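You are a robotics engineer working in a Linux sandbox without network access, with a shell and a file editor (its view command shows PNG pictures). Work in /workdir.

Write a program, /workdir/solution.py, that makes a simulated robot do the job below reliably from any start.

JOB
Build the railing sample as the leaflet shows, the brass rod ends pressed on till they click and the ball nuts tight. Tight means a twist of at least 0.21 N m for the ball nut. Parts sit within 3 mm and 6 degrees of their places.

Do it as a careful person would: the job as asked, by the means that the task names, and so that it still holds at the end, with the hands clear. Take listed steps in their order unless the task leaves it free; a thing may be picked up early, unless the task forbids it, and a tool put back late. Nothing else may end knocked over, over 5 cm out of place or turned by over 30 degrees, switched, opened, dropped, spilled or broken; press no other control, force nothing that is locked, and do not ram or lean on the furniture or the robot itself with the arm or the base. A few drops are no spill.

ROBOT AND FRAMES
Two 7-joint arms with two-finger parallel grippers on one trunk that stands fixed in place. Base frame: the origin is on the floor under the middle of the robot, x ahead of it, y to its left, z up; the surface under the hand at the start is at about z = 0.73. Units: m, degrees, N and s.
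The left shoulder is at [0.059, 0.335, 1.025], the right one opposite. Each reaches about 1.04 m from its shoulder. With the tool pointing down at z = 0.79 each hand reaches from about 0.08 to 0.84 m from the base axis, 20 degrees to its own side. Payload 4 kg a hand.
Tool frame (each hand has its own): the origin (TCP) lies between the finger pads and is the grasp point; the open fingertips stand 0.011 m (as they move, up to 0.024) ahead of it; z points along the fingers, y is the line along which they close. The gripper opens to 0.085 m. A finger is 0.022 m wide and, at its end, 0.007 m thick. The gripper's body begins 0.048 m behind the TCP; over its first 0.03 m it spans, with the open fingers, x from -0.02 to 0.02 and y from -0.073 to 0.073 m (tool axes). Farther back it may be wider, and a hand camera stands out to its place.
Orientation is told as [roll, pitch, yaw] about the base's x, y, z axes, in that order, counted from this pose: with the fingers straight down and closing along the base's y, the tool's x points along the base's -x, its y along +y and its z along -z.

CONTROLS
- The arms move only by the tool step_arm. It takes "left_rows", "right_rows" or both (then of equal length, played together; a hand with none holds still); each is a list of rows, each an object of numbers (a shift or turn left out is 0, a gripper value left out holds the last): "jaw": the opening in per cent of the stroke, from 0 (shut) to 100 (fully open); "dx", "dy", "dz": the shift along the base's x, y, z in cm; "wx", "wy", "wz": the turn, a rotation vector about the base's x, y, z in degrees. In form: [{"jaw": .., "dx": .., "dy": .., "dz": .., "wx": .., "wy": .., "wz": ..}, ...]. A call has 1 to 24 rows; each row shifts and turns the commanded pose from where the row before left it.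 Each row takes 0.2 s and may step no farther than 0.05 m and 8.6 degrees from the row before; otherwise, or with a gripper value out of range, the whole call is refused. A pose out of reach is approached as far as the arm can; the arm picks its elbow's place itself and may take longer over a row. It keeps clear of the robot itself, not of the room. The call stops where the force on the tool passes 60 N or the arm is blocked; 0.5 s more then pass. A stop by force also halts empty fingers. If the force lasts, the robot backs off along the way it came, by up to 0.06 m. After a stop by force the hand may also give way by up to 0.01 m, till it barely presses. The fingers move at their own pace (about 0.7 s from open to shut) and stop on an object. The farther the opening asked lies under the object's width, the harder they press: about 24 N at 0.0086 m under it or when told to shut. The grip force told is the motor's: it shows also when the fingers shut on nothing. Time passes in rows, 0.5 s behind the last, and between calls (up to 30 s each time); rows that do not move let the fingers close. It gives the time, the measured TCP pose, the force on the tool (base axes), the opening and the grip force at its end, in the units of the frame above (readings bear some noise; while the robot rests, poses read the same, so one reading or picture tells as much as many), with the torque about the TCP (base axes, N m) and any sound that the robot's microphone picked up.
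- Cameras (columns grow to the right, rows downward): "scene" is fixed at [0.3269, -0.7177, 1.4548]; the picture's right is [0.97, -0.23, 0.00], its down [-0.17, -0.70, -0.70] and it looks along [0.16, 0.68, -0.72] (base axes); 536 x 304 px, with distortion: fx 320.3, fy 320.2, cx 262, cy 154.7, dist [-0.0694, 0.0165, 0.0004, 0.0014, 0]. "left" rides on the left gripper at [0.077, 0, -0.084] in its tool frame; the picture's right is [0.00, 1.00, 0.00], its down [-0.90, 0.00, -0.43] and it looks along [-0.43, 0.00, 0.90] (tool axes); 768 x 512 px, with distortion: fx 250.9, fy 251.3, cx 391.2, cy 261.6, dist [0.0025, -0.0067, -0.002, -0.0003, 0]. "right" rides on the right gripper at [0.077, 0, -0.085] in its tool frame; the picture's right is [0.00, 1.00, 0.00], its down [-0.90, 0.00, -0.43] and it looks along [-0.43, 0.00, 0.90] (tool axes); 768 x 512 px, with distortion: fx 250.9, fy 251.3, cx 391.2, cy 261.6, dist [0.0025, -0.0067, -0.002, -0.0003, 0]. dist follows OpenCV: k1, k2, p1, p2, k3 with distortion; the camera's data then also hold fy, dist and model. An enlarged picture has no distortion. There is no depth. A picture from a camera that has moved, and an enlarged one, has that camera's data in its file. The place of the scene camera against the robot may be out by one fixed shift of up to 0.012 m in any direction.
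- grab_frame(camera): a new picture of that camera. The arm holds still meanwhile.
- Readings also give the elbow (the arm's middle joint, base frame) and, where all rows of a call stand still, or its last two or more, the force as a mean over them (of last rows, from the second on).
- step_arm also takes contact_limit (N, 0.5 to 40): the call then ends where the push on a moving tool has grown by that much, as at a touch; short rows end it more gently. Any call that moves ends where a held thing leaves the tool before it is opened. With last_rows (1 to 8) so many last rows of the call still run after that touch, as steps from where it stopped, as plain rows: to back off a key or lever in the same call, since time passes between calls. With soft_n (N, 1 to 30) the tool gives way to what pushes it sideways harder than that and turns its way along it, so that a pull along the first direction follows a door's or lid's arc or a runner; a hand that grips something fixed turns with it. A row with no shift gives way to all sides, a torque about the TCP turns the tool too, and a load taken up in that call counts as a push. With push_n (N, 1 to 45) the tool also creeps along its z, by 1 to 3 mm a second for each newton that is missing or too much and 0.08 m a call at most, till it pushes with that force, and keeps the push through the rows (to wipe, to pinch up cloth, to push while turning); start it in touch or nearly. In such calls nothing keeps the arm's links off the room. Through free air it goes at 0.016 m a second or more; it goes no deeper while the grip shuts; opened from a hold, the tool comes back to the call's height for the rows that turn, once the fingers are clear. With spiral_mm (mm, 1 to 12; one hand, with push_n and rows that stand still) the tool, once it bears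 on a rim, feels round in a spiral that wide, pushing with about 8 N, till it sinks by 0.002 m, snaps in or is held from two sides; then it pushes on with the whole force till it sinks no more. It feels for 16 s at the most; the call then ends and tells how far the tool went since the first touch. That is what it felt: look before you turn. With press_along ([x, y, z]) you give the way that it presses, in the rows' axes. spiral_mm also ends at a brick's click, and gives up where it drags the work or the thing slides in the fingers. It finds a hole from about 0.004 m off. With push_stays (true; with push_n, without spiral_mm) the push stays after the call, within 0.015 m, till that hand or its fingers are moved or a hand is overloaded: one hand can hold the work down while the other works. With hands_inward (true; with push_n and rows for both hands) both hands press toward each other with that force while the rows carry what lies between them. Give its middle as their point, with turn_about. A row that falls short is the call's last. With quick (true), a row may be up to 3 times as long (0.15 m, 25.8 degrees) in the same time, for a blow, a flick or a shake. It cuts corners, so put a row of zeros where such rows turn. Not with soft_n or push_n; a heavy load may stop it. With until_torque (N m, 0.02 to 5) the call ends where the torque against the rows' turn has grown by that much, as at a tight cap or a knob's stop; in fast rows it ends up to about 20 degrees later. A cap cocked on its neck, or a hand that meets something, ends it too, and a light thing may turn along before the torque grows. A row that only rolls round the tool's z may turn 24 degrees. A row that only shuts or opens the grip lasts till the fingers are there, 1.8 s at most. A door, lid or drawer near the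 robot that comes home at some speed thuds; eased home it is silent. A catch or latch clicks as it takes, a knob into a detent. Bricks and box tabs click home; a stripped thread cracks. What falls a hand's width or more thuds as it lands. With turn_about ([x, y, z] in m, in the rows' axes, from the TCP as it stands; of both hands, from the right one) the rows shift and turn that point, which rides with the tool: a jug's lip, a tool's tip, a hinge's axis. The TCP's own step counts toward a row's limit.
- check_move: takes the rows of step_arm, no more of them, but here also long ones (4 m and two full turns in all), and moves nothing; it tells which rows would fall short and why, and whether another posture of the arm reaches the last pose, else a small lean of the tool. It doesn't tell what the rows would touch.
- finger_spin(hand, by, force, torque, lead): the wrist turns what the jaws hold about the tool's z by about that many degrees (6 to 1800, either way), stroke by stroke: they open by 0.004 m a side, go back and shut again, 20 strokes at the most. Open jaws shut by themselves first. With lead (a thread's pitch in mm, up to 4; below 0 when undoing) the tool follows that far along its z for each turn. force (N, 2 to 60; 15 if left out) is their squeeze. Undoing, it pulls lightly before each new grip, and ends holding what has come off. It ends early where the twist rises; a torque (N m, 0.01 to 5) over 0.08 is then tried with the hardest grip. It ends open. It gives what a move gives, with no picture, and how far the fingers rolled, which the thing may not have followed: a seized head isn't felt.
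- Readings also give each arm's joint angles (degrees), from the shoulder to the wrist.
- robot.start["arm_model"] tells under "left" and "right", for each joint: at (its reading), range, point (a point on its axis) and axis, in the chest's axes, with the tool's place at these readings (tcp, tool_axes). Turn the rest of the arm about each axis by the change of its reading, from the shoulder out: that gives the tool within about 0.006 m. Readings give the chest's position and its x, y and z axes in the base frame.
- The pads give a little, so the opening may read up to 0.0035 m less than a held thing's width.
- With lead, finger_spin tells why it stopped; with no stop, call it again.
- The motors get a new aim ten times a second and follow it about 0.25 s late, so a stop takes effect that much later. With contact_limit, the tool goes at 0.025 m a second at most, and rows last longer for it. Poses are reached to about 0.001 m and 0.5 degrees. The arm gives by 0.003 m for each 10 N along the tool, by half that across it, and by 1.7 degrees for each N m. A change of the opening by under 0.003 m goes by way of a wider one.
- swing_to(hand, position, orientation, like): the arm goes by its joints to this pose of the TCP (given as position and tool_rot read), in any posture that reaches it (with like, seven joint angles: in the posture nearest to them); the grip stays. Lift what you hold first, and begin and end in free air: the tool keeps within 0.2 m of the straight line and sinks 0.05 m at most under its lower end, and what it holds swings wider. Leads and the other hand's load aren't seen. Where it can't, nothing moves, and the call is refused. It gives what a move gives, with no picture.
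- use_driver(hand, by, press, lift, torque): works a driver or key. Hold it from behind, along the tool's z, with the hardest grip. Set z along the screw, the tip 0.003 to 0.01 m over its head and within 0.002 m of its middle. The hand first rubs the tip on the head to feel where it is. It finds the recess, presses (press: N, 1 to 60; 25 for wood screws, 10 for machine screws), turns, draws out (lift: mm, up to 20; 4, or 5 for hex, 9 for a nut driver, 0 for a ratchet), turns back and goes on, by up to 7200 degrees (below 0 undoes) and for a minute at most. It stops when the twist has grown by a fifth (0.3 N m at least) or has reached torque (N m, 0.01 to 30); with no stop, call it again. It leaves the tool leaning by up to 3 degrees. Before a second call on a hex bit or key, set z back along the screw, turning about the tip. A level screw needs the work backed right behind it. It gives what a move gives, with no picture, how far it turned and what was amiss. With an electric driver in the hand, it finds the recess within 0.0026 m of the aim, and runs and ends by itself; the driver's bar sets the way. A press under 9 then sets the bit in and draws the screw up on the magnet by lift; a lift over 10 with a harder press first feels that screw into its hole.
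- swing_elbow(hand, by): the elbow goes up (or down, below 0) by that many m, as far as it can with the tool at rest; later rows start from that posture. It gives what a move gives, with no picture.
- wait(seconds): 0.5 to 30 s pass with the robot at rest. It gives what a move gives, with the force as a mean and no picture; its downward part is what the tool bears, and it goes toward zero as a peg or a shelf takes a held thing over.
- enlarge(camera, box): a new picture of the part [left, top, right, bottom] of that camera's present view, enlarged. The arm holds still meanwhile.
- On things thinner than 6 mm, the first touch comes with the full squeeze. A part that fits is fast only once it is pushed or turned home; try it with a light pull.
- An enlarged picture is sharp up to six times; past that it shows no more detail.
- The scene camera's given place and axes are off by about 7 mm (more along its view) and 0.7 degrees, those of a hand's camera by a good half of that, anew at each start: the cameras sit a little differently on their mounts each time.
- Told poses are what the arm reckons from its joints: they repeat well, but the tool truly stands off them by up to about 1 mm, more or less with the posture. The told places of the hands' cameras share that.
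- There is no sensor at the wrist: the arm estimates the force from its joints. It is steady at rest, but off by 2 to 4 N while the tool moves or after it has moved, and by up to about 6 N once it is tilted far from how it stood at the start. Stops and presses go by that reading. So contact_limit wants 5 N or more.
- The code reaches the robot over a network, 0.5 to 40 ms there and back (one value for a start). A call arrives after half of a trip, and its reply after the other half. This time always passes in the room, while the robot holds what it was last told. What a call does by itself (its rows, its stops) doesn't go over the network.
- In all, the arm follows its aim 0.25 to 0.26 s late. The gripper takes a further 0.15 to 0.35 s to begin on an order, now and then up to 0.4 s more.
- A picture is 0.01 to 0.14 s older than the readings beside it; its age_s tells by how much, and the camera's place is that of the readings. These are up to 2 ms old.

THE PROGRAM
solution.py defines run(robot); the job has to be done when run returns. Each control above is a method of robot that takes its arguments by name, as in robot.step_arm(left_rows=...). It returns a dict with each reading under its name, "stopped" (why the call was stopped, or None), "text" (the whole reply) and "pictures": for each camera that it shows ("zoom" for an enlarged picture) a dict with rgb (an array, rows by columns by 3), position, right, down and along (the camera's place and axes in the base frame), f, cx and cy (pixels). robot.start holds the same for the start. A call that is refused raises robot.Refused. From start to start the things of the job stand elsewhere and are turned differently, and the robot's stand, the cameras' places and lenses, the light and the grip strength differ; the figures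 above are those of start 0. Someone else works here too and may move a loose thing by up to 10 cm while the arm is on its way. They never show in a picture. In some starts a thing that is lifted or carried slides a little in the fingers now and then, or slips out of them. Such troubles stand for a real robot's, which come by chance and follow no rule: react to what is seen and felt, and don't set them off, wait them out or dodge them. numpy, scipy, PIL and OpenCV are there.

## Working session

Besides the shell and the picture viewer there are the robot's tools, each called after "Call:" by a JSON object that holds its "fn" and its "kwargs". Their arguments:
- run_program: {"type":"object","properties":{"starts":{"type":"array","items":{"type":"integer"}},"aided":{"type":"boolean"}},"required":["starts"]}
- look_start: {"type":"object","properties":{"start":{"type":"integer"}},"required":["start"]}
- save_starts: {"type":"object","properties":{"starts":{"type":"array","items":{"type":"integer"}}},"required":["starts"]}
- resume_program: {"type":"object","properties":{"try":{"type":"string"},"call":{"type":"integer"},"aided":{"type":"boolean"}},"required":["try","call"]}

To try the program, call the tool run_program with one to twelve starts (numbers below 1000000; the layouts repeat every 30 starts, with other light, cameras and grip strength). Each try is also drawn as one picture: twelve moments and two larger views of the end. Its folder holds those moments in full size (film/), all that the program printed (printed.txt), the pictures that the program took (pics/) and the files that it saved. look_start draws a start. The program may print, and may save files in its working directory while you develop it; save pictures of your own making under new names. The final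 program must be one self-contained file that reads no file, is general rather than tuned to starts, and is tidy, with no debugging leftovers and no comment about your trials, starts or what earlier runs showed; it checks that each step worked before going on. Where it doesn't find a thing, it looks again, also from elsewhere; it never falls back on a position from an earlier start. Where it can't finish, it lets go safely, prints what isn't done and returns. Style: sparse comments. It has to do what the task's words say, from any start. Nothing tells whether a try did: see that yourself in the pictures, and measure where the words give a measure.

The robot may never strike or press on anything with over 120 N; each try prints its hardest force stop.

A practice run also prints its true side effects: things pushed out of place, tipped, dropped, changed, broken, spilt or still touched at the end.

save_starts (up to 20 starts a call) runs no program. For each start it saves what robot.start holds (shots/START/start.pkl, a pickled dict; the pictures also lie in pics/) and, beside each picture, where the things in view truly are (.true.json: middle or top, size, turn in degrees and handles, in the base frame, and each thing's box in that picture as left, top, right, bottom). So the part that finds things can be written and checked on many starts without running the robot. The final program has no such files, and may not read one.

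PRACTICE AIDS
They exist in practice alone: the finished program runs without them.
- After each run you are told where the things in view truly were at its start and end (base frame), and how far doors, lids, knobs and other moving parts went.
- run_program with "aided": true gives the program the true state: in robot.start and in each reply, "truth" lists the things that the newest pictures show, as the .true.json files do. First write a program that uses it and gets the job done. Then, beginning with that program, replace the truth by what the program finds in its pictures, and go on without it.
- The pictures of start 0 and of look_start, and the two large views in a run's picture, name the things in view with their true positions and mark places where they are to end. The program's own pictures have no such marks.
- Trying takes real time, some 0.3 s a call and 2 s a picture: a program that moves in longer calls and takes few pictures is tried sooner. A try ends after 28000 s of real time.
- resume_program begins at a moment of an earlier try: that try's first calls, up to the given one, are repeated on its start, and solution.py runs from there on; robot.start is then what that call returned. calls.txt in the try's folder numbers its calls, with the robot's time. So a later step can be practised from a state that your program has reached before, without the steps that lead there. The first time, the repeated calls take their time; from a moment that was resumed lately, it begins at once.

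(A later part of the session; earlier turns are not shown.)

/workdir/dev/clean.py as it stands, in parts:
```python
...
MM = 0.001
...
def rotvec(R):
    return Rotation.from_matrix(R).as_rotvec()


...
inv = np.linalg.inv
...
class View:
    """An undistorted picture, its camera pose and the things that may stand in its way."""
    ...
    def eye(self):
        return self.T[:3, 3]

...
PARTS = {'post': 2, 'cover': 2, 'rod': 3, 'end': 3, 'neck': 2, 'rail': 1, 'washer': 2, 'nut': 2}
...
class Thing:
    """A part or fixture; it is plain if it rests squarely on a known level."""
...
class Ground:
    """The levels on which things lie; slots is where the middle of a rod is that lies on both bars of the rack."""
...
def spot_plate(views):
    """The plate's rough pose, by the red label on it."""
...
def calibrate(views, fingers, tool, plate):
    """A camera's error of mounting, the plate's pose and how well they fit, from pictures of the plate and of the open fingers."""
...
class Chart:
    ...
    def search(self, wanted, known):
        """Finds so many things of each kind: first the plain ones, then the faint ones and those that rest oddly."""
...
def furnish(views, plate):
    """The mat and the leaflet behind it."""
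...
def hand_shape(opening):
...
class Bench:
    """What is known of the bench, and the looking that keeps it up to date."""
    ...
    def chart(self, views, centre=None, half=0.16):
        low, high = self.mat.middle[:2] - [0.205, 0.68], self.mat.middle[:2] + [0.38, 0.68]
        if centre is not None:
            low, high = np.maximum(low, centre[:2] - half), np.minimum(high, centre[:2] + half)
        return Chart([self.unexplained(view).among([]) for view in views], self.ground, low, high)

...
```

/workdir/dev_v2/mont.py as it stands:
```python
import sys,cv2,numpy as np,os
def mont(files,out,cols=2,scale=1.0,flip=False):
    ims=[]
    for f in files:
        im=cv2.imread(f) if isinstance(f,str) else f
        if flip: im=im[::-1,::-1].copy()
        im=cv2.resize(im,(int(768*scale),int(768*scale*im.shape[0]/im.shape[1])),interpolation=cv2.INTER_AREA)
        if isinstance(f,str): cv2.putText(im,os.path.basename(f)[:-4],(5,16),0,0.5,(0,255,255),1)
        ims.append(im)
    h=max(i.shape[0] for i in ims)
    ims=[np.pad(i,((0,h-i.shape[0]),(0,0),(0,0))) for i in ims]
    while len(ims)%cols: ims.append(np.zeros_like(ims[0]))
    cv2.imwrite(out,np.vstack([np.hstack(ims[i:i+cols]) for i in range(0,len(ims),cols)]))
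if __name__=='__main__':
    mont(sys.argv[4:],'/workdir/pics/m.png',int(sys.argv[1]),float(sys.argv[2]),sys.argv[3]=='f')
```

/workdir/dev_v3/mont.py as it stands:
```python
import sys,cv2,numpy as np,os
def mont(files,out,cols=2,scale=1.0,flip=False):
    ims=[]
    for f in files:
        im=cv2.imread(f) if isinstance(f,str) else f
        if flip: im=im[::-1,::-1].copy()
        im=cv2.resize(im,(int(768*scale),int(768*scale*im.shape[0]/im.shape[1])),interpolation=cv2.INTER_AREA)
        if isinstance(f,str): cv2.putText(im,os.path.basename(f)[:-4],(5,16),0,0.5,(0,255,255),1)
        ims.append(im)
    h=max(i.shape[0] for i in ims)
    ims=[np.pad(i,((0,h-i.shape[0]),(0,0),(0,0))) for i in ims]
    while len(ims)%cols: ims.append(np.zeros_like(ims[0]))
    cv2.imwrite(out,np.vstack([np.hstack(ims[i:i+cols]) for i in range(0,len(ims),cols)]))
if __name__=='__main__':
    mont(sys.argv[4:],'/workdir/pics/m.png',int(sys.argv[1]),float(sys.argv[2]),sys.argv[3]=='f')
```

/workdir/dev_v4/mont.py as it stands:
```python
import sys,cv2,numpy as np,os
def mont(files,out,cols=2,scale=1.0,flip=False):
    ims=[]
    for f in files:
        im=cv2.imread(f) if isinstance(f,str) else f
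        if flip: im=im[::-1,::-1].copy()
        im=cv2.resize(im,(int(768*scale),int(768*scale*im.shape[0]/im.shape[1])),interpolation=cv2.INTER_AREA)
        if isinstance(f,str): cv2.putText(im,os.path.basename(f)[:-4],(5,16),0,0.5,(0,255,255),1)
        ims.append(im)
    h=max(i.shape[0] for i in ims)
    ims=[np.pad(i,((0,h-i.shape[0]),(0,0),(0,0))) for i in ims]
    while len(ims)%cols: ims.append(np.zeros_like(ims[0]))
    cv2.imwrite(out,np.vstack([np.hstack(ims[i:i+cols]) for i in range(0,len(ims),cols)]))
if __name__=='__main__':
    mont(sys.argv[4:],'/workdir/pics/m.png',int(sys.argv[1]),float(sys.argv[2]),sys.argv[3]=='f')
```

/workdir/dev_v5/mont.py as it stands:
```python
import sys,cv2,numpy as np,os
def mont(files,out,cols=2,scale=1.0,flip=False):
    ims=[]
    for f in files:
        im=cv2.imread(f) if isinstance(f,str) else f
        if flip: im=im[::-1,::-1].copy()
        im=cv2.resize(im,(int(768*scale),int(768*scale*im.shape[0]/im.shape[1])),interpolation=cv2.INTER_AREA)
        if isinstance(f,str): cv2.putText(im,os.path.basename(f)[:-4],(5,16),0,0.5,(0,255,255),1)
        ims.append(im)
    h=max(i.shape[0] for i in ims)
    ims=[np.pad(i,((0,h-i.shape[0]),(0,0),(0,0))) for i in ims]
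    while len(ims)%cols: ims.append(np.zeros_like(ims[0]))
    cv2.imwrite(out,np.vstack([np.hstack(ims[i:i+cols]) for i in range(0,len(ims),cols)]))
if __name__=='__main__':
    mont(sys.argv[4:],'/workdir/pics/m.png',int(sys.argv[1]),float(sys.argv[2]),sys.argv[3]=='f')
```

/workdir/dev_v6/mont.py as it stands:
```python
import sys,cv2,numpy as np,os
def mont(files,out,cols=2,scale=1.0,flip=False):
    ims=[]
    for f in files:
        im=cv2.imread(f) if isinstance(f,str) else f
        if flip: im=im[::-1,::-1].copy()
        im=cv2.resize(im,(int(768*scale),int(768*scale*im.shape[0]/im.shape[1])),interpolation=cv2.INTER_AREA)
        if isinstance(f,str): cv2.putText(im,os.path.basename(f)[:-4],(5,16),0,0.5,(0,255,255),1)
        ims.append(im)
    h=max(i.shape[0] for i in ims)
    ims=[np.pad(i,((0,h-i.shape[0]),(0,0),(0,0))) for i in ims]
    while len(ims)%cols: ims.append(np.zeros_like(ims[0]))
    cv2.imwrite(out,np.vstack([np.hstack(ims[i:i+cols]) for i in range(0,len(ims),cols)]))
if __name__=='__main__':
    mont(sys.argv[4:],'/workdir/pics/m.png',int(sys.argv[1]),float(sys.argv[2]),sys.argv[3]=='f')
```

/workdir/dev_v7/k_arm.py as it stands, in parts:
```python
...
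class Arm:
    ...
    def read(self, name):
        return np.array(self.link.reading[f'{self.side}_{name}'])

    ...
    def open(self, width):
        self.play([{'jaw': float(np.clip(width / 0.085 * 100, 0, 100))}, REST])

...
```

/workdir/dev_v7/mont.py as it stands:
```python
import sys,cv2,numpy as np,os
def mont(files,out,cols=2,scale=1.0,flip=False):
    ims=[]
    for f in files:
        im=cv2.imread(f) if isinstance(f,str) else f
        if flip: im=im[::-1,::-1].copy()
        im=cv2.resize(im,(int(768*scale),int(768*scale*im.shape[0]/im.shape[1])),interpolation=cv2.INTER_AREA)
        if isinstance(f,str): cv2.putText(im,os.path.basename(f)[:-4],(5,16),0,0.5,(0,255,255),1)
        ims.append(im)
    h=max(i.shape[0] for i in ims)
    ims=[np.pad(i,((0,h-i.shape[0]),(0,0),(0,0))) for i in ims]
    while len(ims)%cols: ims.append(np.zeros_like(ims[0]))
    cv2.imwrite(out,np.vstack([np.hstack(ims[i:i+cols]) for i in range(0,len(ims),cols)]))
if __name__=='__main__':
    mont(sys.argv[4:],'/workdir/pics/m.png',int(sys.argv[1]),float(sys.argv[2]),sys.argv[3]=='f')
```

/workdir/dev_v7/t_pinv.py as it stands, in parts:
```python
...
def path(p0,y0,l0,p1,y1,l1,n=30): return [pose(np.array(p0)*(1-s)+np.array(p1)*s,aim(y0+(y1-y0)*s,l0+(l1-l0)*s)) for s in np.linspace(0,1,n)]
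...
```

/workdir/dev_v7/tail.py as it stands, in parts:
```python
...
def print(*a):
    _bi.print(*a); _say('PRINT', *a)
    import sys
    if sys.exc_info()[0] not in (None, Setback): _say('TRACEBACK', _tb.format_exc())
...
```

```bash
cd /workdir; cat dev/k_arm.py | sed -n 1,200p; cat runs/035_start26/pics/650_zoom.json; echo; sed -n '1,55p' runs/035_start26/calls.txt | cut -c1-140; cat dev/mk.sh; cat dev/rl.py | head -60
```

```text
def fingertip(width):
    """How far the fingertips stand ahead of the TCP at this opening."""
    return np.sqrt(0.057 ** 2 - (width / 2 - 0.0063) ** 2) - 0.033


@lru_cache(maxsize=None)
def hand_shape(opening):
    w, tip = opening / 2, fingertip(opening * MM) / MM

    def finger(half, *profile):
        return [np.array([[x, s * y, z] for x in (half, -half) for y, z in profile]) for s in (1, -1)]

    def box(x0, x1, hy, z0, z1):
        return np.vstack([rect((x1 - x0) / 2, hy, z, (x0 + x1) / 2) for z in (z0, z1)])

    return Shape(bodies=finger(11, (w, tip), (w + 7, tip), (w + 13.5, tip - 6), (w + 13.5, tip - 38), (w, tip - 38)) +
                 finger(18, (w + 2, tip - 38), (w + 14, tip - 30), (w + 30, tip - 46), (62 + w / 4, -65), (45, -100), (13, -100), (13, -55)) +
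                 [box(-20, 20, 38, -48, -100), box(-52, -28, 15, -83, -120), box(64, 98, 13, -84, -117), box(30, 80, 45, -117, -170),
                  np.vstack([ring(r, z, 12) for r, z in ((33, -80), (39, -100), (48, -150), (48, -355))])])


def coordinates(T):
    """Position, tilt vector and yaw of a tool pose."""
    tilt = unit(np.cross(-Z, T[:3, 2])) * np.arccos(np.clip(-T[2, 2], -1, 1))
    flat = Rotation.from_rotvec(-tilt).as_matrix() @ T[:3, :3] @ DOWN
    return np.r_[T[:3, 3], tilt[:2], np.arctan2(flat[1, 0], flat[0, 0])]


def polyline(corners):
    """Tool poses one row apart through these coordinates."""
    c = [corners[0][None]]
    for a, b in zip(corners, corners[1:]):
        steps = max(np.linalg.norm(b[:3] - a[:3]) / 0.04, np.linalg.norm(b[3:] - a[3:]) / np.radians(7.1))
        if steps > 1e-4:
            c.append(np.linspace(a, b, int(np.ceil(steps)) + 1)[1:])
    c = np.vstack(c)
    T = np.tile(np.eye(4), (len(c), 1, 1))
    T[:, :3, 3] = c[:, :3]
    T[:, :3, :3] = (Rotation.from_rotvec(c[:, 3:] * [1, 1, 0]) * Rotation.from_rotvec(c[:, 3:] * [0, 0, 1])).as_matrix() @ DOWN
    return T


def row(A, B, share=1.0):
    step = np.r_[100 * (B[:3, 3] - A[:3, 3]), np.degrees(rotvec(B[:3, :3] @ A[:3, :3].T))] * share
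    return dict(zip(('dx', 'dy', 'dz', 'wx', 'wy', 'wz'), step.round(5).tolist()))


REST = {'dx': 0.0}
SWIVELS = np.radians([25, 10, 40, 55, 70])
SIGHT = turn(Y, -13) @ Z


class Setback(Exception):
    pass


# A picture or a layout on which the sums break down counts as a setback too.
SETBACKS = (Setback, ArithmeticError, LookupError, ValueError, cv2.error)


class Link:
    """The robot's controls and its newest readings."""

    def __init__(self, robot):
        self.robot, self.reading, self.heard = robot, robot.start, ''

    def call(self, control, **arguments):
        try:
            reply = getattr(self.robot, control)(**arguments)
        except self.robot.Refused as refusal:
            raise Setback(f'{control} was refused: {refusal}')
        if 'left_position' in reply:
            self.reading = reply
        self.heard += ''.join(line for line in reply['text'].splitlines() if line.startswith('heard'))
        return reply


class Arm:
    def __init__(self, link, side):
        self.link, self.side = link, side
        self.chain = Chain(link.robot.start, side)
        self.first = View(link.robot.start['pictures'][side])
        self.camera = inv(self.T) @ self.first.told
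        self.mount = np.eye(4)
        self.held, self.brink = None, 0.0

    def read(self, name):
        return np.array(self.link.reading[f'{self.side}_{name}'])

    @property
    def T(self):
        return pose(self.read('position'), Rotation.from_euler('xyz', self.read('tool_rot'), degrees=True).as_matrix() @ DOWN)

    @property
    def opening(self):
        return round(float(self.read('opening')) / MM)

    @property
    def hand(self):
        return hand_shape(self.opening)

    def play(self, rows, **guards):
        for first in range(0, len(rows), 24):
            before = self.T
            reply = self.link.call('step_arm', **{f'{self.side}_rows': rows[first:first + 24]}, **guards)
            if self.held and not self.holds(self.held.width):
                back = (before - self.T)[:3, 3]
                self.held.T = shifted(self.T @ self.held.grip, back * 0.05 / max(np.linalg.norm(back), 0.05))
                raise Setback(f'the {self.held.kind} slipped out')
            if reply['stopped']:
                break
        return reply

    def holds(self, width):
        return max(width - 5 * MM, 2 * MM) < self.read('opening') < width + 5 * MM

    def line(self, T, step=0.04, rest=0, **guards):
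        """Goes straight to a pose."""
        here = self.T
        count = max(np.linalg.norm(T[:3, 3] - here[:3, 3]) / step, np.linalg.norm(rotvec(T[:3, :3] @ here[:3, :3].T)) / np.radians(8))
        count = int(count) + 1
        return self.play([row(here, T, 1 / count)] * count + [REST] * rest, **guards)

    def shift(self, d, **options):
        return self.line(shifted(self.T, d), **options)

    def miss(self, T):
        here = self.T
        return max(np.linalg.norm(T[:3, 3] - here[:3, 3]), 0.1 * np.linalg.norm(rotvec(T[:3, :3] @ here[:3, :3].T)))

    def settle(self, T, within=0.3 * MM):
        for _ in range(3):
            if self.miss(T) < within:
                return
            if self.line(T, rest=1)['stopped']:
                break
        if self.miss(T) > within + 2 * MM:
            raise Setback('the hand did not reach its place')

    def open(self, width):
        self.play([{'jaw': float(np.clip(width / 0.085 * 100, 0, 100))}, REST])

    def span(self, sense):
        """How many degrees the tool can still roll about its axis in this sense."""
        path = np.array([self.T @ pose(R=turn(Z, sense * angle)) for angle in range(5, 400, 5)])
        room = self.chain.room(self.chain.follow(np.radians(self.read('joint angles'))[None], path[None]))[0]
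        return 5 * int(np.argmax(np.r_[room, -90] < min(room[0] - 1, 8)))

    def roll(self, degrees, sink=0.0):
        count = int(abs(degrees) / 23) + 1
        return self.play([{'wz': -degrees / count, 'dz': -100 * sink / count}] * count)

    def wind_back(self):
        """Rolls the tool back as far as it goes, and raises the elbow if that leaves only a short stroke."""
        for _ in range(4):
            self.roll(-self.span(-1))
            if self.span(1) > 240:
                return
            self.link.call('swing_elbow', hand=self.side, by=0.03)

    def ease(self, poses):
        """The joints' room at each pose, for the best elbow swivel."""
        return self.chain.room(self.chain.inverse(np.asarray(poses), SWIVELS, np.ones(len(SWIVELS)))).max(axis=1)

    def clearance(self, poses, points):
        """How near the hand and its load come to the points or to the mat."""
        bodies = [(self.hand, poses)] + ([(self.held.shape, poses @ self.held.grip)] if self.held else [])
        return min(min(shape.clearance(Ts, points), (Ts[:, 2, :3] @ shape.vertices.T + Ts[:, 2, 3:]).min(initial=2) - MAT)
                   for shape, Ts in bodies)

    def home(self, yaw=0.0):
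        return np.r_[self.chain.shoulder[:2] + [0.33, 0.08 * self.chain.outward], 1.14, 0, 0, yaw]

    def ways(self, start, last):
        """Corners of plain paths between two sets of coordinates; a load may stay low till it is near its goal or well inland."""
        back = start[:2] - last[:2]
        feet = [last[:2] + back * short / max(np.linalg.norm(back), short) for short in (0.08, 0.14, 0.22)]
        feet += [[x, start[1] + y * np.sign(back[1])] for x in self.brink + np.array([0.1, 0.17]) for y in (0, 0.07) if x > start[0] + 0.03]
        lifts = start[2] + np.array([0.012, 0.025, 0.045] if self.held else [0.025])
        for height in np.unique(np.maximum([0, *lifts, 0.86, 0.93, 1.0, 1.07, 1.15], min(start[2], last[2]))):
            a, b = (np.r_[c[:2], max(c[2], height), c[3:]] for c in (start, last))
            upright = (a + b) / 2 * [1, 1, 1, 0, 0, 1]
            for via in ([], [upright], [np.r_[self.home()[:2], upright[2:]]]):
                yield [start, a, *via, b, last]
            for foot, turned in product(feet, (a, b)) if self.held and b[2] > a[2] + 0.025 else ():
                yield [start, a, np.r_[foot, a[2], turned[3:]], np.r_[foot, b[2:]], b, last]

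    @staticmethod
    def detours(start, last, count):
        """Corners of paths that wander at random."""
        for _ in range(count):
            a, b = (c + np.eye(6)[2] * np.random.choice([0, 0.03, 0.08, 0.2]) for c in (start, last))
            vias = np.linspace(a, b, 4)[1:3] + np.random.normal(0, [0.1, 0.1, 0.07, 0.3, 0.3, 0.7], (2, 6))
            yield [start, a, *vias, b, last]

    def hazard(self, path):
        """What it would cost to lose the load on this path: more from high up, and most near the table's brink."""
        if not self.held:
{"position": [0.5244, 0.0581, 1.1522], "right": [0.9857, -0.0062, 0.1687], "down": [-0.0615, -0.944, 0.3244], "along": [0.1573, -0.33, -0.9308], "f": 439.7, "cx": 434.8, "cy": 385.4, "age_s": 0.05}
1 3.1 s step_arm
2 4.1 s step_arm
3 5.7 s step_arm
4 5.7 s enlarge
5 9.3 s step_arm
6 9.3 s enlarge
7 12.9 s step_arm
8 12.9 s enlarge
9 16.5 s step_arm
10 16.5 s enlarge
11 16.6 s enlarge
12 22.1 s step_arm
13 23.4 s step_arm
14 23.4 s enlarge
15 25.4 s step_arm
16 25.4 s enlarge
17 27.4 s step_arm
18 27.4 s enlarge
19 29.4 s step_arm
20 29.4 s enlarge
21 32.7 s step_arm
22 33.6 s step_arm
23 38.1 s step_arm
24 38.1 s enlarge
25 41.7 s step_arm
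26 41.7 s enlarge
27 45.3 s step_arm
28 45.4 s enlarge
29 48.9 s step_arm
30 49.0 s enlarge
31 49.0 s enlarge
32 54.4 s step_arm
33 55.7 s step_arm
34 55.7 s enlarge
35 57.5 s step_arm
36 57.5 s enlarge
37 59.5 s step_arm
38 59.6 s enlarge
39 61.6 s step_arm
40 61.6 s enlarge
41 94.3 s step_arm
42 98.4 s step_arm
43 98.4 s enlarge
44 101.4 s step_arm
45 101.4 s enlarge
46 103.0 s step_arm
47 108.5 s step_arm
48 112.8 s step_arm
49 112.8 s enlarge
50 114.3 s step_arm
51 115.2 s step_arm
52 116.1 s step_arm
53 119.2 s step_arm
54 120.6 s step_arm
55 121.7 s step_arm
cd /workdir/dev
cat k_kin.py k_vis.py k_parts.py k_find.py k_arm.py k_bench.py k_job.py > clean.py
if [ "$1" = clean ]; then cp clean.py ../solution.py; else (cat clean.py; echo "_UNTIL = $1"; cat tail.py; [ -n "$2" ] && cat faults.py) > ../solution.py; fi
python -m pyflakes clean.py 2>/dev/null || python -c "compile(open('clean.py').read(),'x','exec')"; wc -l clean.py
# load logs of real runs
import sys, pickle, glob
sys.path.insert(0,'/workdir/dev')
exec(open('/workdir/dev/dv.py').read())
for f in ('k_parts','k_find','k_arm','k_bench','k_job'): exec(open(f'/workdir/dev/{f}.py').read())
NAME = {'post': 'square post', 'rail': 'handrail', 'rod': 'cross rod', 'cover': 'square cover', 'washer': 'stepped washer', 'nut': 'ball nut', 'neck': 'brass neck', 'end': 'brass rod end'}
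class Run:
    def __init__(s,name):
        s.name=name; s.d=pickle.load(open(f'/workdir/runs/{name}/log.pkl','rb')); s.files=sorted(glob.glob(f'/workdir/runs/{name}/pics/*_zoom.png'),key=lambda f:int(f.split('/')[-1].split('_')[0])); s.log=s.d['log']; s.mat=s.d['mat']; s.ph=s.d['photos']
    def view(s,n,skip=None):
        e=s.ph[n]; T=e['told']; rgb=cv2.imread(s.files[n])[:,:,::-1]
        v=View(dict(position=T[:3,3],right=T[:3,0],down=T[:3,1],along=T[:3,2],f=e['f'],cx=e['centre'][0],cy=e['centre'][1],rgb=rgb),e['mount'],[(hand_shape(round(e['op']/MM)),e['T'])])
        v.n=n; v.tool=e['T']; v.things=[Thing(k,T) for k,T in e['things']]
        v.among([t for t in v.things if skip is None or np.linalg.norm(t.middle-skip)>0.012])
        return v
    def truth(s,n,kind,c):
        same=[u for u in s.ph[n]['truth'] or [] if u['name']==NAME.get(kind)]
        return min(same,key=lambda u:np.linalg.norm(c-u['centre'])) if same else None
def label(im,t):
    cv2.putText(im,t,(5,26),0,0.9,(0,255,255),2); return im
```

```bash
cd /workdir; ls shots | head -50 | tr '\n' ' '; ls dev; grep -n "washer\|block" dev/k_parts.py
```

```text
0 1 2 3 4 5 6 7 8 9 NOTES.md
cal.pkl
cal_old.pkl
clean.py
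dv.py
ed.py
faults.py
k_arm.py
k_bench.py
k_find.py
k_job.py
k_kin.py
k_parts.py
k_vis.py
lib.py
mk.sh
mock.py
mont.py
p1.py
p10.py
p11.py
p12.py
p13.py
p14.py
p2.py
p3.py
p4.py
p5.py
p6.py
p7.py
p8.py
p9.py
par.sh
pm.sh
probe2.py
probe3.py
probe_lib.py
rl.py
state.py
t_a.py
t_all.py
t_ba.py
t_br.py
t_c3.py
t_c4.py
t_cal.py
t_cal2.py
t_dims.py
t_dims2.py
t_drop.py
t_ex.py
t_find.py
t_fing.py
t_fix.py
t_flip.py
t_holes.py
t_leaf.py
t_mem.py
t_pinv.py
t_place.py
t_rg.py
t_rg2.py
t_rg3.py
t_rg4.py
t_route.py
t_shown.py
t_st.py
t_x.py
tail.py
x_nut.py
x_rg.py
15:WIDTHS = {'post': 0.030, 'cover': 0.052, 'rod': 0.010, 'end': 0.020, 'neck': 0.0255, 'rail': 0.040, 'washer': 0.036, 'nut': 0.034}
19:    'plate': Shape(blocks=[prism(rect(36.8, 128.9, -1), rect(36.8, 128.9, 0))] +
27:    'block': Shape(bodies=[np.vstack([rect(11.8, 11.8, z) for z in (0, 12)])]),
29:                  blocks=[prism(rect(14.8, 14.8, 0), rect(14.8, 14.8, 150))], marks=[CROSS_HOLES]),
38:    'rail': Shape(blocks=[prism(rect(19.9, 124.7, 0), rect(19.9, 124.7, 19.7))],
40:    'washer': Shape(bodies=[lathe((18.05, 0), (18.05, 5.6), (17, 6.8), (13.5, 8.8))],
```

```bash
cd /workdir; sed -n 200,330p dev/k_arm.py; sed -n 36,48p dev/k_parts.py; cat dev/dv.py
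cat > dev/t_26.py <<'EOF'
import sys, json, pickle, glob, os, time
exec(open('/workdir/dev/rl.py').read())
def load(run, n, mount=np.eye(4), hands=()):
    j=json.load(open(f'/workdir/runs/{run}/pics/{n:03d}_zoom.json')); j['rgb']=cv2.imread(f'/workdir/runs/{run}/pics/{n:03d}_zoom.png')[:,:,::-1]
    return View(j, mount, hands)
def zooms(run):
    return sorted(int(os.path.basename(f).split('_')[0]) for f in glob.glob(f'/workdir/runs/{run}/pics/*_zoom.png'))
EOF
cat runs/035_start26/pics/000_left.json; echo; cat runs/035_start26/pics/000_right.json; echo; cat runs/035_start26/pics/013_zoom.json;  echo; cat runs/035_start26/pics/012_zoom.json
```

```text
        if not self.held:
            return 0.0
        x, _, z = path[:, :3, 3].T
        aloft = np.linalg.norm(np.diff(path[:, :2, 3], axis=0), axis=1) @ (z[1:] - min(z[0], z[-1]) + 0.03)
        return 400 * aloft + 80 * (z - MAT) @ np.exp(np.minimum(self.brink - x, 0.05) / 0.08)

    def route(self, q, here, goals, points, wander=False):
        """The best clear path that the joints can follow to one of the goals, each a pose and those that follow it."""
        start, options = coordinates(here), []
        for index, (first, *others) in enumerate(goals):
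            end = coordinates(first)
            tail = [coordinates(T) for T in others]
            for c in tail:
                c[5] = end[5] + (c[5] - end[5] + np.pi) % (2 * np.pi) - np.pi
            spin = (end[5] - start[5]) % (2 * np.pi)
            for yaw in (spin, spin - 2 * np.pi):
                last, *rest = [c + np.eye(6)[5] * (start[5] + yaw - end[5]) for c in [end] + tail]
                beyond = polyline([last] + rest)[1:]
                for corners in self.detours(start, last, 250 // len(goals) + 1) if wander else self.ways(start, last):
                    path = polyline(corners)
                    options.append((index, len(path), len(path) + self.hazard(path), np.vstack([path, beyond])))
        longest = max(len(path) for *_, path in options)
        padded = np.array([path[np.minimum(np.arange(longest), len(path) - 1)] for *_, path in options])
        room = self.chain.room(self.chain.follow(np.tile(q, (len(options), 1)), padded))
        least = (room - np.minimum(room[:, :1] - 2.5, 0)).min(axis=1)
        costs = np.array([option[2] for option in options]) + np.maximum(20 - room[:, -1], 0) + np.maximum(12 - least, 0)
        for k in np.argsort(costs):
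            index, count, _, path = options[k]
            if least[k] > 1 and self.passes(path[:count], points):
                return index, path[:count]
        return None

    def find_way(self, goals, points):
        q = np.radians(self.read('joint angles'))
        return self.route(q, self.T, goals, points) or self.route(q, self.T, goals, points, True)

    def passes(self, path, points):
        """Whether a path keeps its distance; straight above its ends it may be as close as these are."""
        free = np.ones(len(path), bool)
        for end in path[[0, -1]]:
            above = (np.abs(path - end)[:, :2] < 1e-3).all(axis=(1, 2))
            if self.clearance(path[above], points) < min(self.clearance(end[None], points) - 2 * MM, 0.008):
                return False
            free &= ~above
        return self.clearance(path[free], points) > 0.014

    def follow(self, path):
        """Follows a path, at half speed with a load."""
        parts = 2 if self.held else 1
        return self.play([row(A, B, 1 / parts) for A, B in zip(path, path[1:]) for _ in range(parts)] + [REST] * 2)

    def travel(self, goals, points):
        """Goes to the first pose of one of the goals and tells which."""
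        index, path = self.find_way(goals, points) or self.unwind(goals, points)
        if len(path) > 1:
            if self.follow(path)['stopped'] or self.miss(path[-1]) > 0.015:
                raise Setback(f'the {self.side} arm was held up on its way')
        return index

    def unwind(self, goals, points):
        """Swings by its joints, high up, into a fresh posture from which a goal can be reached."""
        self.rise(points)
        for goal in goals:
            T = polyline([self.home(coordinates(goal[0])[5])])
            for q in self.chain.inverse(T, SWIVELS, np.ones(len(SWIVELS)))[0]:
                if self.chain.room(q) > 5 and self.route(q, T[0], [goal], points) and self.swing(q, points):
                    if found := self.find_way(goals, points):
                        return found
        raise Setback(f'the {self.side} arm finds no way')

    def swing(self, q, points):
        """Takes the joints to this posture in short swings, if the hand stays high and clear; tells whether it did."""
        here = np.radians(self.read('joint angles'))
        postures = np.linspace(here, q, 1 + 4 * int(np.degrees(np.abs(q - here)[:6].max()) / 40 + 1))
        poses = self.chain.forward(postures)[0]
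        if poses[:, 2, 3].min() < 1.0 or self.clearance(poses, points) < 0.025:
            return False
        for q, T in zip(postures[4::4], poses[4::4]):
            with suppress(Setback):
                self.link.call('swing_to', hand=self.side, position=T[:3, 3].tolist(), like=np.degrees(q).tolist(),
                               orientation=Rotation.from_matrix(T[:3, :3] @ DOWN).as_euler('xyz', degrees=True).tolist())
        return self.miss(poses[-1]) < 0.02

    def rise(self, points):
        yaw = coordinates(self.T)[5]
        goals = [polyline([self.home(yaw + change)]) for change in (0, 1, -1)]
        found = self.find_way(goals, points)
        if found is None:
            self.shift([0, 0, max(1.14 - self.T[2, 3], 0)])
        elif len(found[1]) > 1:
            self.follow(found[1])

    def photo(self, points):
        """An enlarged picture of these points from where the hand is."""
        size = self.first.size
        uv = np.clip(self.first.pixels(apply(inv(self.T @ self.camera), points)), 0, size)
        half = size * np.clip((np.ptp(uv, axis=0) / size).max(), 1 / 6, 1) / 2
        middle = np.clip((uv.min(axis=0) + uv.max(axis=0)) / 2, half, size - half)
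        box = np.r_[middle - half, middle + half].round().astype(int).tolist()
        picture = self.link.call('enlarge', camera=self.side, box=box)['pictures']['zoom']
        return View(picture, self.mount, [(hand_shape(self.opening + 2), self.T)])

    def viewpoints(self, point, distance, yaws, lean):
        """Tool poses that show the point clear of the fingers, as upright as the reach allows."""
        inward = unit((self.chain.shoulder - point) * [1, 1, 0])
        for slant in (0, 12, -12, 24, 36):
            turns = [turn(np.cross(Z, inward), slant) @ aim(yaw, lean) for yaw in yaws]
            poses = np.array([pose(point - R @ (distance * SIGHT + self.camera[:3, 3]), R) for R in turns])
            easy = self.ease(poses) > 12
            if easy.any():
                return poses[easy]
        return []
    'neck': Shape(bodies=[lathe((11.8, 0), (12.55, 1.9), (12.9, 3.2), (12.9, 10.8), (12.55, 12.1), (11.8, 14))],
                  marks=[loop(ring(radius, z)) for radius in (5.35, 11.8) for z in (0, 14)]),
    'rail': Shape(blocks=[prism(rect(19.9, 124.7, 0), rect(19.9, 124.7, 19.7))],
                  marks=[loop(ring(5.3, z) + [0, y, 0]) for y in (80, -80) for z in (0, 19.7)]),
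    'washer': Shape(bodies=[lathe((18.05, 0), (18.05, 5.6), (17, 6.8), (13.5, 8.8))],
                    marks=[loop(ring(5.4, 8.8)), loop(ring(13.5, 8.8)), loop(ring(5.4, 0))]),
    'nut': Shape(bodies=[lathe(*[(17 * np.sin(a), 25.1 + 17 * np.cos(a)) for a in np.linspace(0.05, 2.6, 14)]),
                         lathe((10.6, 0), (10.6, 9))]),
}
SLOTS = [pose([x, 0.1, 0.017], turn(X, 90)) for x in (-0.06, 0, 0.06)]
SHAPES['full rack'] = Shape(bodies=[body / MM for body in SHAPES['rack'].bodies] +
                                   [apply(slot, body) / MM for slot in SLOTS for body in SHAPES['rod'].bodies])
BORES = copy(SHAPES['post'])
import sys, pickle, time
sys.path.insert(0,'/workdir/dev')
from mont import mont
for f in ('k_kin','k_vis'): exec(open(f'/workdir/dev/{f}.py').read())
np.set_printoptions(precision=3,suppress=True,linewidth=180)
def draw(view,items,crop=None,count=600):
    im=view.rgb[:,:,::-1].copy(); im=(255*(im/255.)**0.75).astype('u1')
    k=1
    if crop is not None:
        uv=view.project(crop); lo,hi=uv.min(0),uv.max(0); c=(lo+hi)/2; h=max((hi-lo)[0]/1.5,(hi-lo)[1])*0.6
        k=256/h; o=c-[1.5*h,h]
        im=cv2.warpAffine(im,np.array([[k,0,-o[0]*k],[0,k,-o[1]*k]]),(768,512),flags=cv2.INTER_CUBIC)
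    else: o=np.zeros(2)
    for shape,T in items:
        p,n,_=view.outline(shape,T,count)
        for u in (view.project(apply(T,p))-o)*k: cv2.circle(im,tuple(np.round(u*16).astype(int).tolist()),12,(0,255,0),-1,cv2.LINE_AA,4)
    return im
def verts(S): return np.vstack([S.marks.reshape(-1,3)]+S.bodies)
def locate_on(S,points):
    """for every point: two vertex indices and a fraction (dev only)"""
    Vv=verts(S); nm=len(S.marks)
    pairs=[np.arange(2*nm).reshape(-1,2)]+S._hulls
    P=np.vstack(pairs); a,b=Vv[P[:,0]],Vv[P[:,1]]; d=b-a
    t=np.clip(np.einsum('nsk,sk->ns',points[:,None]-a,d)/np.maximum((d*d).sum(1),1e-14),0,1)
    e=np.linalg.norm(a+t[...,None]*d-points[:,None],axis=2); k=e.argmin(1)
    return P[k],t[np.arange(len(k)),k]
def hulls(S,eye):
    off=2*len(S.marks); out=[]
    for body in S.bodies:
        ahead = unit(body.mean(axis=0) - eye)
        side = unit(np.cross(ahead, np.eye(3)[np.argmin(np.abs(ahead))]))
        rays = (body - eye) @ np.array([side, np.cross(ahead, side), ahead]).T
        h = cv2.convexHull((1000 * rays[:, :2] / rays[:, 2:]).astype(np.float32), returnPoints=False).ravel()+off
        out.append(np.c_[h,np.roll(h,-1)]); off+=len(body)
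    S._hulls=out
def fitdims(views,make,dims,model,sigma,reaches,dsig=2.0,count=700):
    names=list(dims); d0=np.array([dims[n] for n in names],float); n=len(sigma)
    sig=np.r_[sigma,np.ones(len(d0))*dsig]; x=np.zeros(len(sig))
    for reach in reaches:
        d=d0+(x*sig)[n:]; S=make(**dict(zip(names,d))); V0=verts(S)
        dV=np.array([(verts(make(**dict(zip(names,d+e*0.01))))-V0)/0.01 for e in np.eye(len(d))])
        Ts,Cs=model((x*sig)[:n]); M=[]
        if np.ndim(Ts)==2: Ts=[Ts]*len(views)
        for v,c,T in zip(views,Cs,Ts):
            v.T=c; m=v.match(S,T,reach,count); hulls(S,apply(inv(T),v.eye)); M.append(m+locate_on(S,m[0])+(v.scale(apply(T,S.middle))*reach/4,))
        wt=np.concatenate([m[3] for m in M])
        def mis(x):
            Ts,Cs=model((x*sig)[:n]); Vv=V0+np.einsum('d,dvk->vk',d0+(x*sig)[n:]-d,dV)
            if np.ndim(Ts)==2: Ts=[Ts]*len(views)
            return np.concatenate([((v.pixels(apply(inv(c)@T,Vv[P[:,0]]*(1-t[:,None])+Vv[P[:,1]]*t[:,None]))*nr).sum(1)-tg)/s for v,c,T,(p,nr,tg,w,P,t,s) in zip(views,Cs,Ts,M)])
        r=mis(x); J=np.array([(mis(x+e)-r)/1e-3 for e in 1e-3*np.eye(len(x))]).T; st=np.zeros(len(x))
        for k in range(8):
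            w=0.3*wt/(1+(r+J@st)**2/(9 if k<2 else 1))**(1 if k<5 else 2)
            st=-np.linalg.solve(J.T@(w[:,None]*J)+np.eye(len(x)),J.T@(w*r)+x)
        x=x+st
    return (x*sig)[:n],dict(zip(names,np.round(d0+(x*sig)[n:],2).tolist())),float((wt*(np.abs(r+J@st)<1.5)).mean())
{"position": [0.4339, 0.1858, 1.0997], "right": [-0.0021, 1.0, -0.0011], "down": [0.9032, 0.0024, 0.4293], "along": [0.4293, -0.0001, -0.9032], "f": 250.9, "cx": 391.2, "cy": 261.6, "fy": 251.3, "dist": [0.0025, -0.0067, -0.002, -0.0003, 0], "model": "radial", "age_s": 0.049}
{"position": [0.3874, -0.2835, 1.114], "right": [-0.001, 1.0, -0.0012], "down": [0.9028, 0.0015, 0.4301], "along": [0.4301, -0.0007, -0.9028], "f": 250.9, "cx": 391.2, "cy": 261.6, "fy": 251.3, "dist": [0.0025, -0.0067, -0.002, -0.0003, 0], "model": "radial", "age_s": 0.033}
{"position": [0.5795, 0.1817, 1.1038], "right": [1.0, 0.001, 0.0], "down": [0.0008, -0.9004, 0.4351], "along": [0.0005, -0.4351, -0.9004], "f": 510.2, "cx": 381.8, "cy": 105.2, "age_s": 0.048}
{"position": [0.5794, 0.1817, 1.1038], "right": [1.0, 0.001, 0.0], "down": [0.0009, -0.9004, 0.435], "along": [0.0004, -0.435, -0.9004], "f": 490.6, "cx": 382.9, "cy": 405.4, "age_s": 0.041}
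```

Call:
{"fn": "save_starts", "kwargs": {"starts": [26]}}

```text
shots/26: start.pkl, pics/000_scene.true.json, pics/000_right.true.json, pics/000_left.true.json
```

```bash
cd /workdir; cat > dev/t_26a.py <<'EOF'
exec(open('/workdir/dev/t_26.py').read())
run='035_start26'
start=pickle.load(open('/workdir/shots/26/start.pkl','rb'))
class R: pass
r=R(); r.start=start
b=Bench(r)
plate=spot_plate([View(p) for p in start['pictures'].values()])
Z_=zooms(run); allv=[]; mounts={}
for arm,ns in ((b.left,Z_[:9]),(b.right,Z_[9:18])):
    vs=[load(run,n) for n in ns]
    for v in vs:
        v.tool=v.told@inv(arm.camera); v.hands=v.blockers=[(hand_shape(87),v.tool)]
    views,fingers,tiles=vs[:4],vs[4],vs[5:]
    fingers.blockers=[]
    m,plate,q=calibrate(views+tiles[:2],fingers,fingers.tool,plate)
    print(arm.side,q,m[:3,3]/MM,np.degrees(rotvec(m[:3,:3])),plate[:3,3])
    mounts[arm.side]=m
    for v in tiles: v.T=v.told@m
    allv+=tiles
b.plate=Thing('plate',plate); b.mat,leaflet=furnish(allv,plate); b.ground,b.fixtures=Ground(b.mat,b.plate),[b.plate,leaflet]
wanted = {kind: count for kind, count in PARTS.items() if kind != 'rod'} | {'full rack': 1, 'block': 2}
found=b.chart(allv).search(wanted,b.things)
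for t in found: print(t.kind,t.middle,round(t.score,2),t.plain)
pickle.dump(dict(mounts=mounts,plate=plate,mat=b.mat.T,leaflet=leaflet.T,found=[(t.kind,t.T,t.score,t.plain) for t in found],cam={a.side:a.camera for a in b.arms}),open('/workdir/dev/s26.pkl','wb'))
for t in json.load(open('/workdir/shots/26/pics/000_scene.true.json')): print({k:v for k,v in t.items() if k in('name','middle','centre','top')})
EOF
time python dev/t_26a.py
```

```text
left 0.8338477394797584 [ 3.29  -3.047  5.25 ] [-0.224 -0.053  0.188] [0.578 0.11  0.754]
right 0.6852546605196865 [-3.496 -1.98  -3.003] [0.069 0.082 0.428] [0.578 0.11  0.754]
neck [ 0.605 -0.15   0.749] 0.81 True
neck [ 0.679 -0.244  0.749] 0.8 True
rail [0.676 0.101 0.752] 0.76 True
end [ 0.624 -0.3    0.753] 0.75 True
end [0.49  0.111 0.753] 0.7 True
cover [0.389 0.439 0.749] 0.68 True
block [ 0.698 -0.09   0.748] 0.68 True
cover [0.749 0.48  0.749] 0.63 True
full rack [0.517 0.397 0.755] 0.61 True
post [ 0.483 -0.262  0.843] 0.6 True
washer [ 0.533 -0.091  0.754] 0.57 True
nut [ 0.389 -0.171  0.763] 0.54 True
nut [ 0.535 -0.16   0.763] 0.46 True
post [ 0.684 -0.128  0.843] 0.46 True
block [ 0.698 -0.176  0.748] 0.73 False
end [ 0.525 -0.331  0.741] 0.58 False
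washer [0.592 0.357 0.76 ] 0.47 FalseTraceback (most recent call last):
  File "/workdir/dev/t_26a.py", line 25, in <module>
    for t in json.load(open('/workdir/shots/26/pics/000_scene.true.json')): print({k:v for k,v in t.items() if k in('name','middle','centre','top')})
                                                                                                  ^^^^^^^
AttributeError: 'str' object has no attribute 'items'

real	0m21.684s
user	0m22.157s
sys	0m0.424s
```

```bash
cd /workdir; python - <<'EOF'
import json
j=json.load(open('/workdir/shots/26/pics/000_scene.true.json'))
for t in j['things'] if 'things' in j else j: print(t)
EOF
python dev/mont.py 2 0.9 n runs/035_start26/pics/042_zoom.png runs/035_start26/pics/044_zoom.png runs/035_start26/pics/650_zoom.png runs/035_start26/pics/652_zoom.png
```

```text
{'name': 'square post', 'centre': [0.684, -0.128, 0.843], 'size': [0.03, 0.03, 0.202], 'yaw': -105.0, 'tilt': 0, 'foot_top_z': [0.742, 0.944], 'box': [368, 127, 394, 179]}
{'name': 'square cover', 'centre': [0.75, 0.48, 0.749], 'size': [0.052, 0.052, 0.014], 'yaw': 2.0, 'tilt': 0, 'foot_top_z': [0.742, 0.756], 'box': [252, 66, 265, 78]}
{'name': 'brass neck', 'centre': [0.605, -0.15, 0.749], 'size': [0.025, 0.025, 0.014], 'yaw': -138.0, 'tilt': 0, 'foot_top_z': [0.742, 0.756], 'box': [358, 191, 368, 201]}
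{'name': 'stepped washer', 'centre': [0.533, -0.09, 0.754], 'size': [0.036, 0.036, 0.009], 'yaw': -90.0, 'tilt': 0, 'foot_top_z': [0.75, 0.759], 'box': [323, 189, 335, 201]}
{'name': 'square post', 'centre': [0.483, -0.262, 0.843], 'size': [0.03, 0.03, 0.202], 'yaw': -99.0, 'tilt': 0, 'foot_top_z': [0.742, 0.944], 'box': [355, 207, 387, 260]}
{'name': 'square cover', 'centre': [0.389, 0.439, 0.749], 'size': [0.052, 0.052, 0.014], 'yaw': -113.0, 'tilt': 0, 'foot_top_z': [0.742, 0.756], 'box': [177, 111, 194, 126]}
{'name': 'brass neck', 'centre': [0.679, -0.244, 0.749], 'size': [0.025, 0.025, 0.014], 'yaw': -93.0, 'tilt': 0, 'foot_top_z': [0.742, 0.756], 'box': [402, 199, 413, 209]}
{'name': 'stepped washer', 'centre': [0.533, -0.16, 0.754], 'size': [0.036, 0.036, 0.009], 'yaw': -90.0, 'tilt': 0, 'foot_top_z': [0.75, 0.759], 'box': [341, 206, 355, 219]}
{'name': 'handrail', 'centre': [0.676, 0.101, 0.752], 'size': [0.25, 0.04, 0.02], 'yaw': -83.0, 'tilt': 0, 'foot_top_z': [0.742, 0.762], 'box': [284, 110, 354, 160]}
{'name': 'cross rod', 'centre': [0.457, 0.398, 0.759], 'size': [0.018, 0.018, 0.205], 'yaw': 0.0, 'tilt': 90, 'foot_top_z': [0.749, 0.769], 'box': [190, 97, 226, 131]}
{'name': 'cross rod', 'centre': [0.517, 0.398, 0.759], 'size': [0.018, 0.018, 0.205], 'yaw': 0.0, 'tilt': 90, 'foot_top_z': [0.749, 0.769], 'box': [205, 89, 242, 122]}
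{'name': 'cross rod', 'centre': [0.577, 0.398, 0.759], 'size': [0.018, 0.018, 0.205], 'yaw': 0.0, 'tilt': 90, 'foot_top_z': [0.749, 0.769], 'box': [219, 82, 256, 115]}
{'name': 'ball nut', 'centre': [0.389, -0.17, 0.763], 'size': [0.034, 0.034, 0.042], 'yaw': -117.0, 'tilt': 0, 'foot_top_z': [0.742, 0.784], 'box': [305, 237, 318, 252]}
{'name': 'ball nut', 'centre': [0.376, -0.056, 0.763], 'size': [0.034, 0.034, 0.042], 'yaw': 176.0, 'tilt': 0, 'foot_top_z': [0.742, 0.784], 'box': [271, 209, 284, 224]}
{'name': 'brass rod end', 'centre': [0.49, 0.111, 0.752], 'size': [0.02, 0.02, 0.021], 'yaw': 63.0, 'tilt': 0, 'foot_top_z': [0.742, 0.763], 'box': [267, 156, 274, 164]}
{'name': 'brass rod end', 'centre': [0.624, -0.3, 0.752], 'size': [0.02, 0.02, 0.021], 'yaw': -22.0, 'tilt': 0, 'foot_top_z': [0.742, 0.763], 'box': [408, 224, 418, 233]}
```

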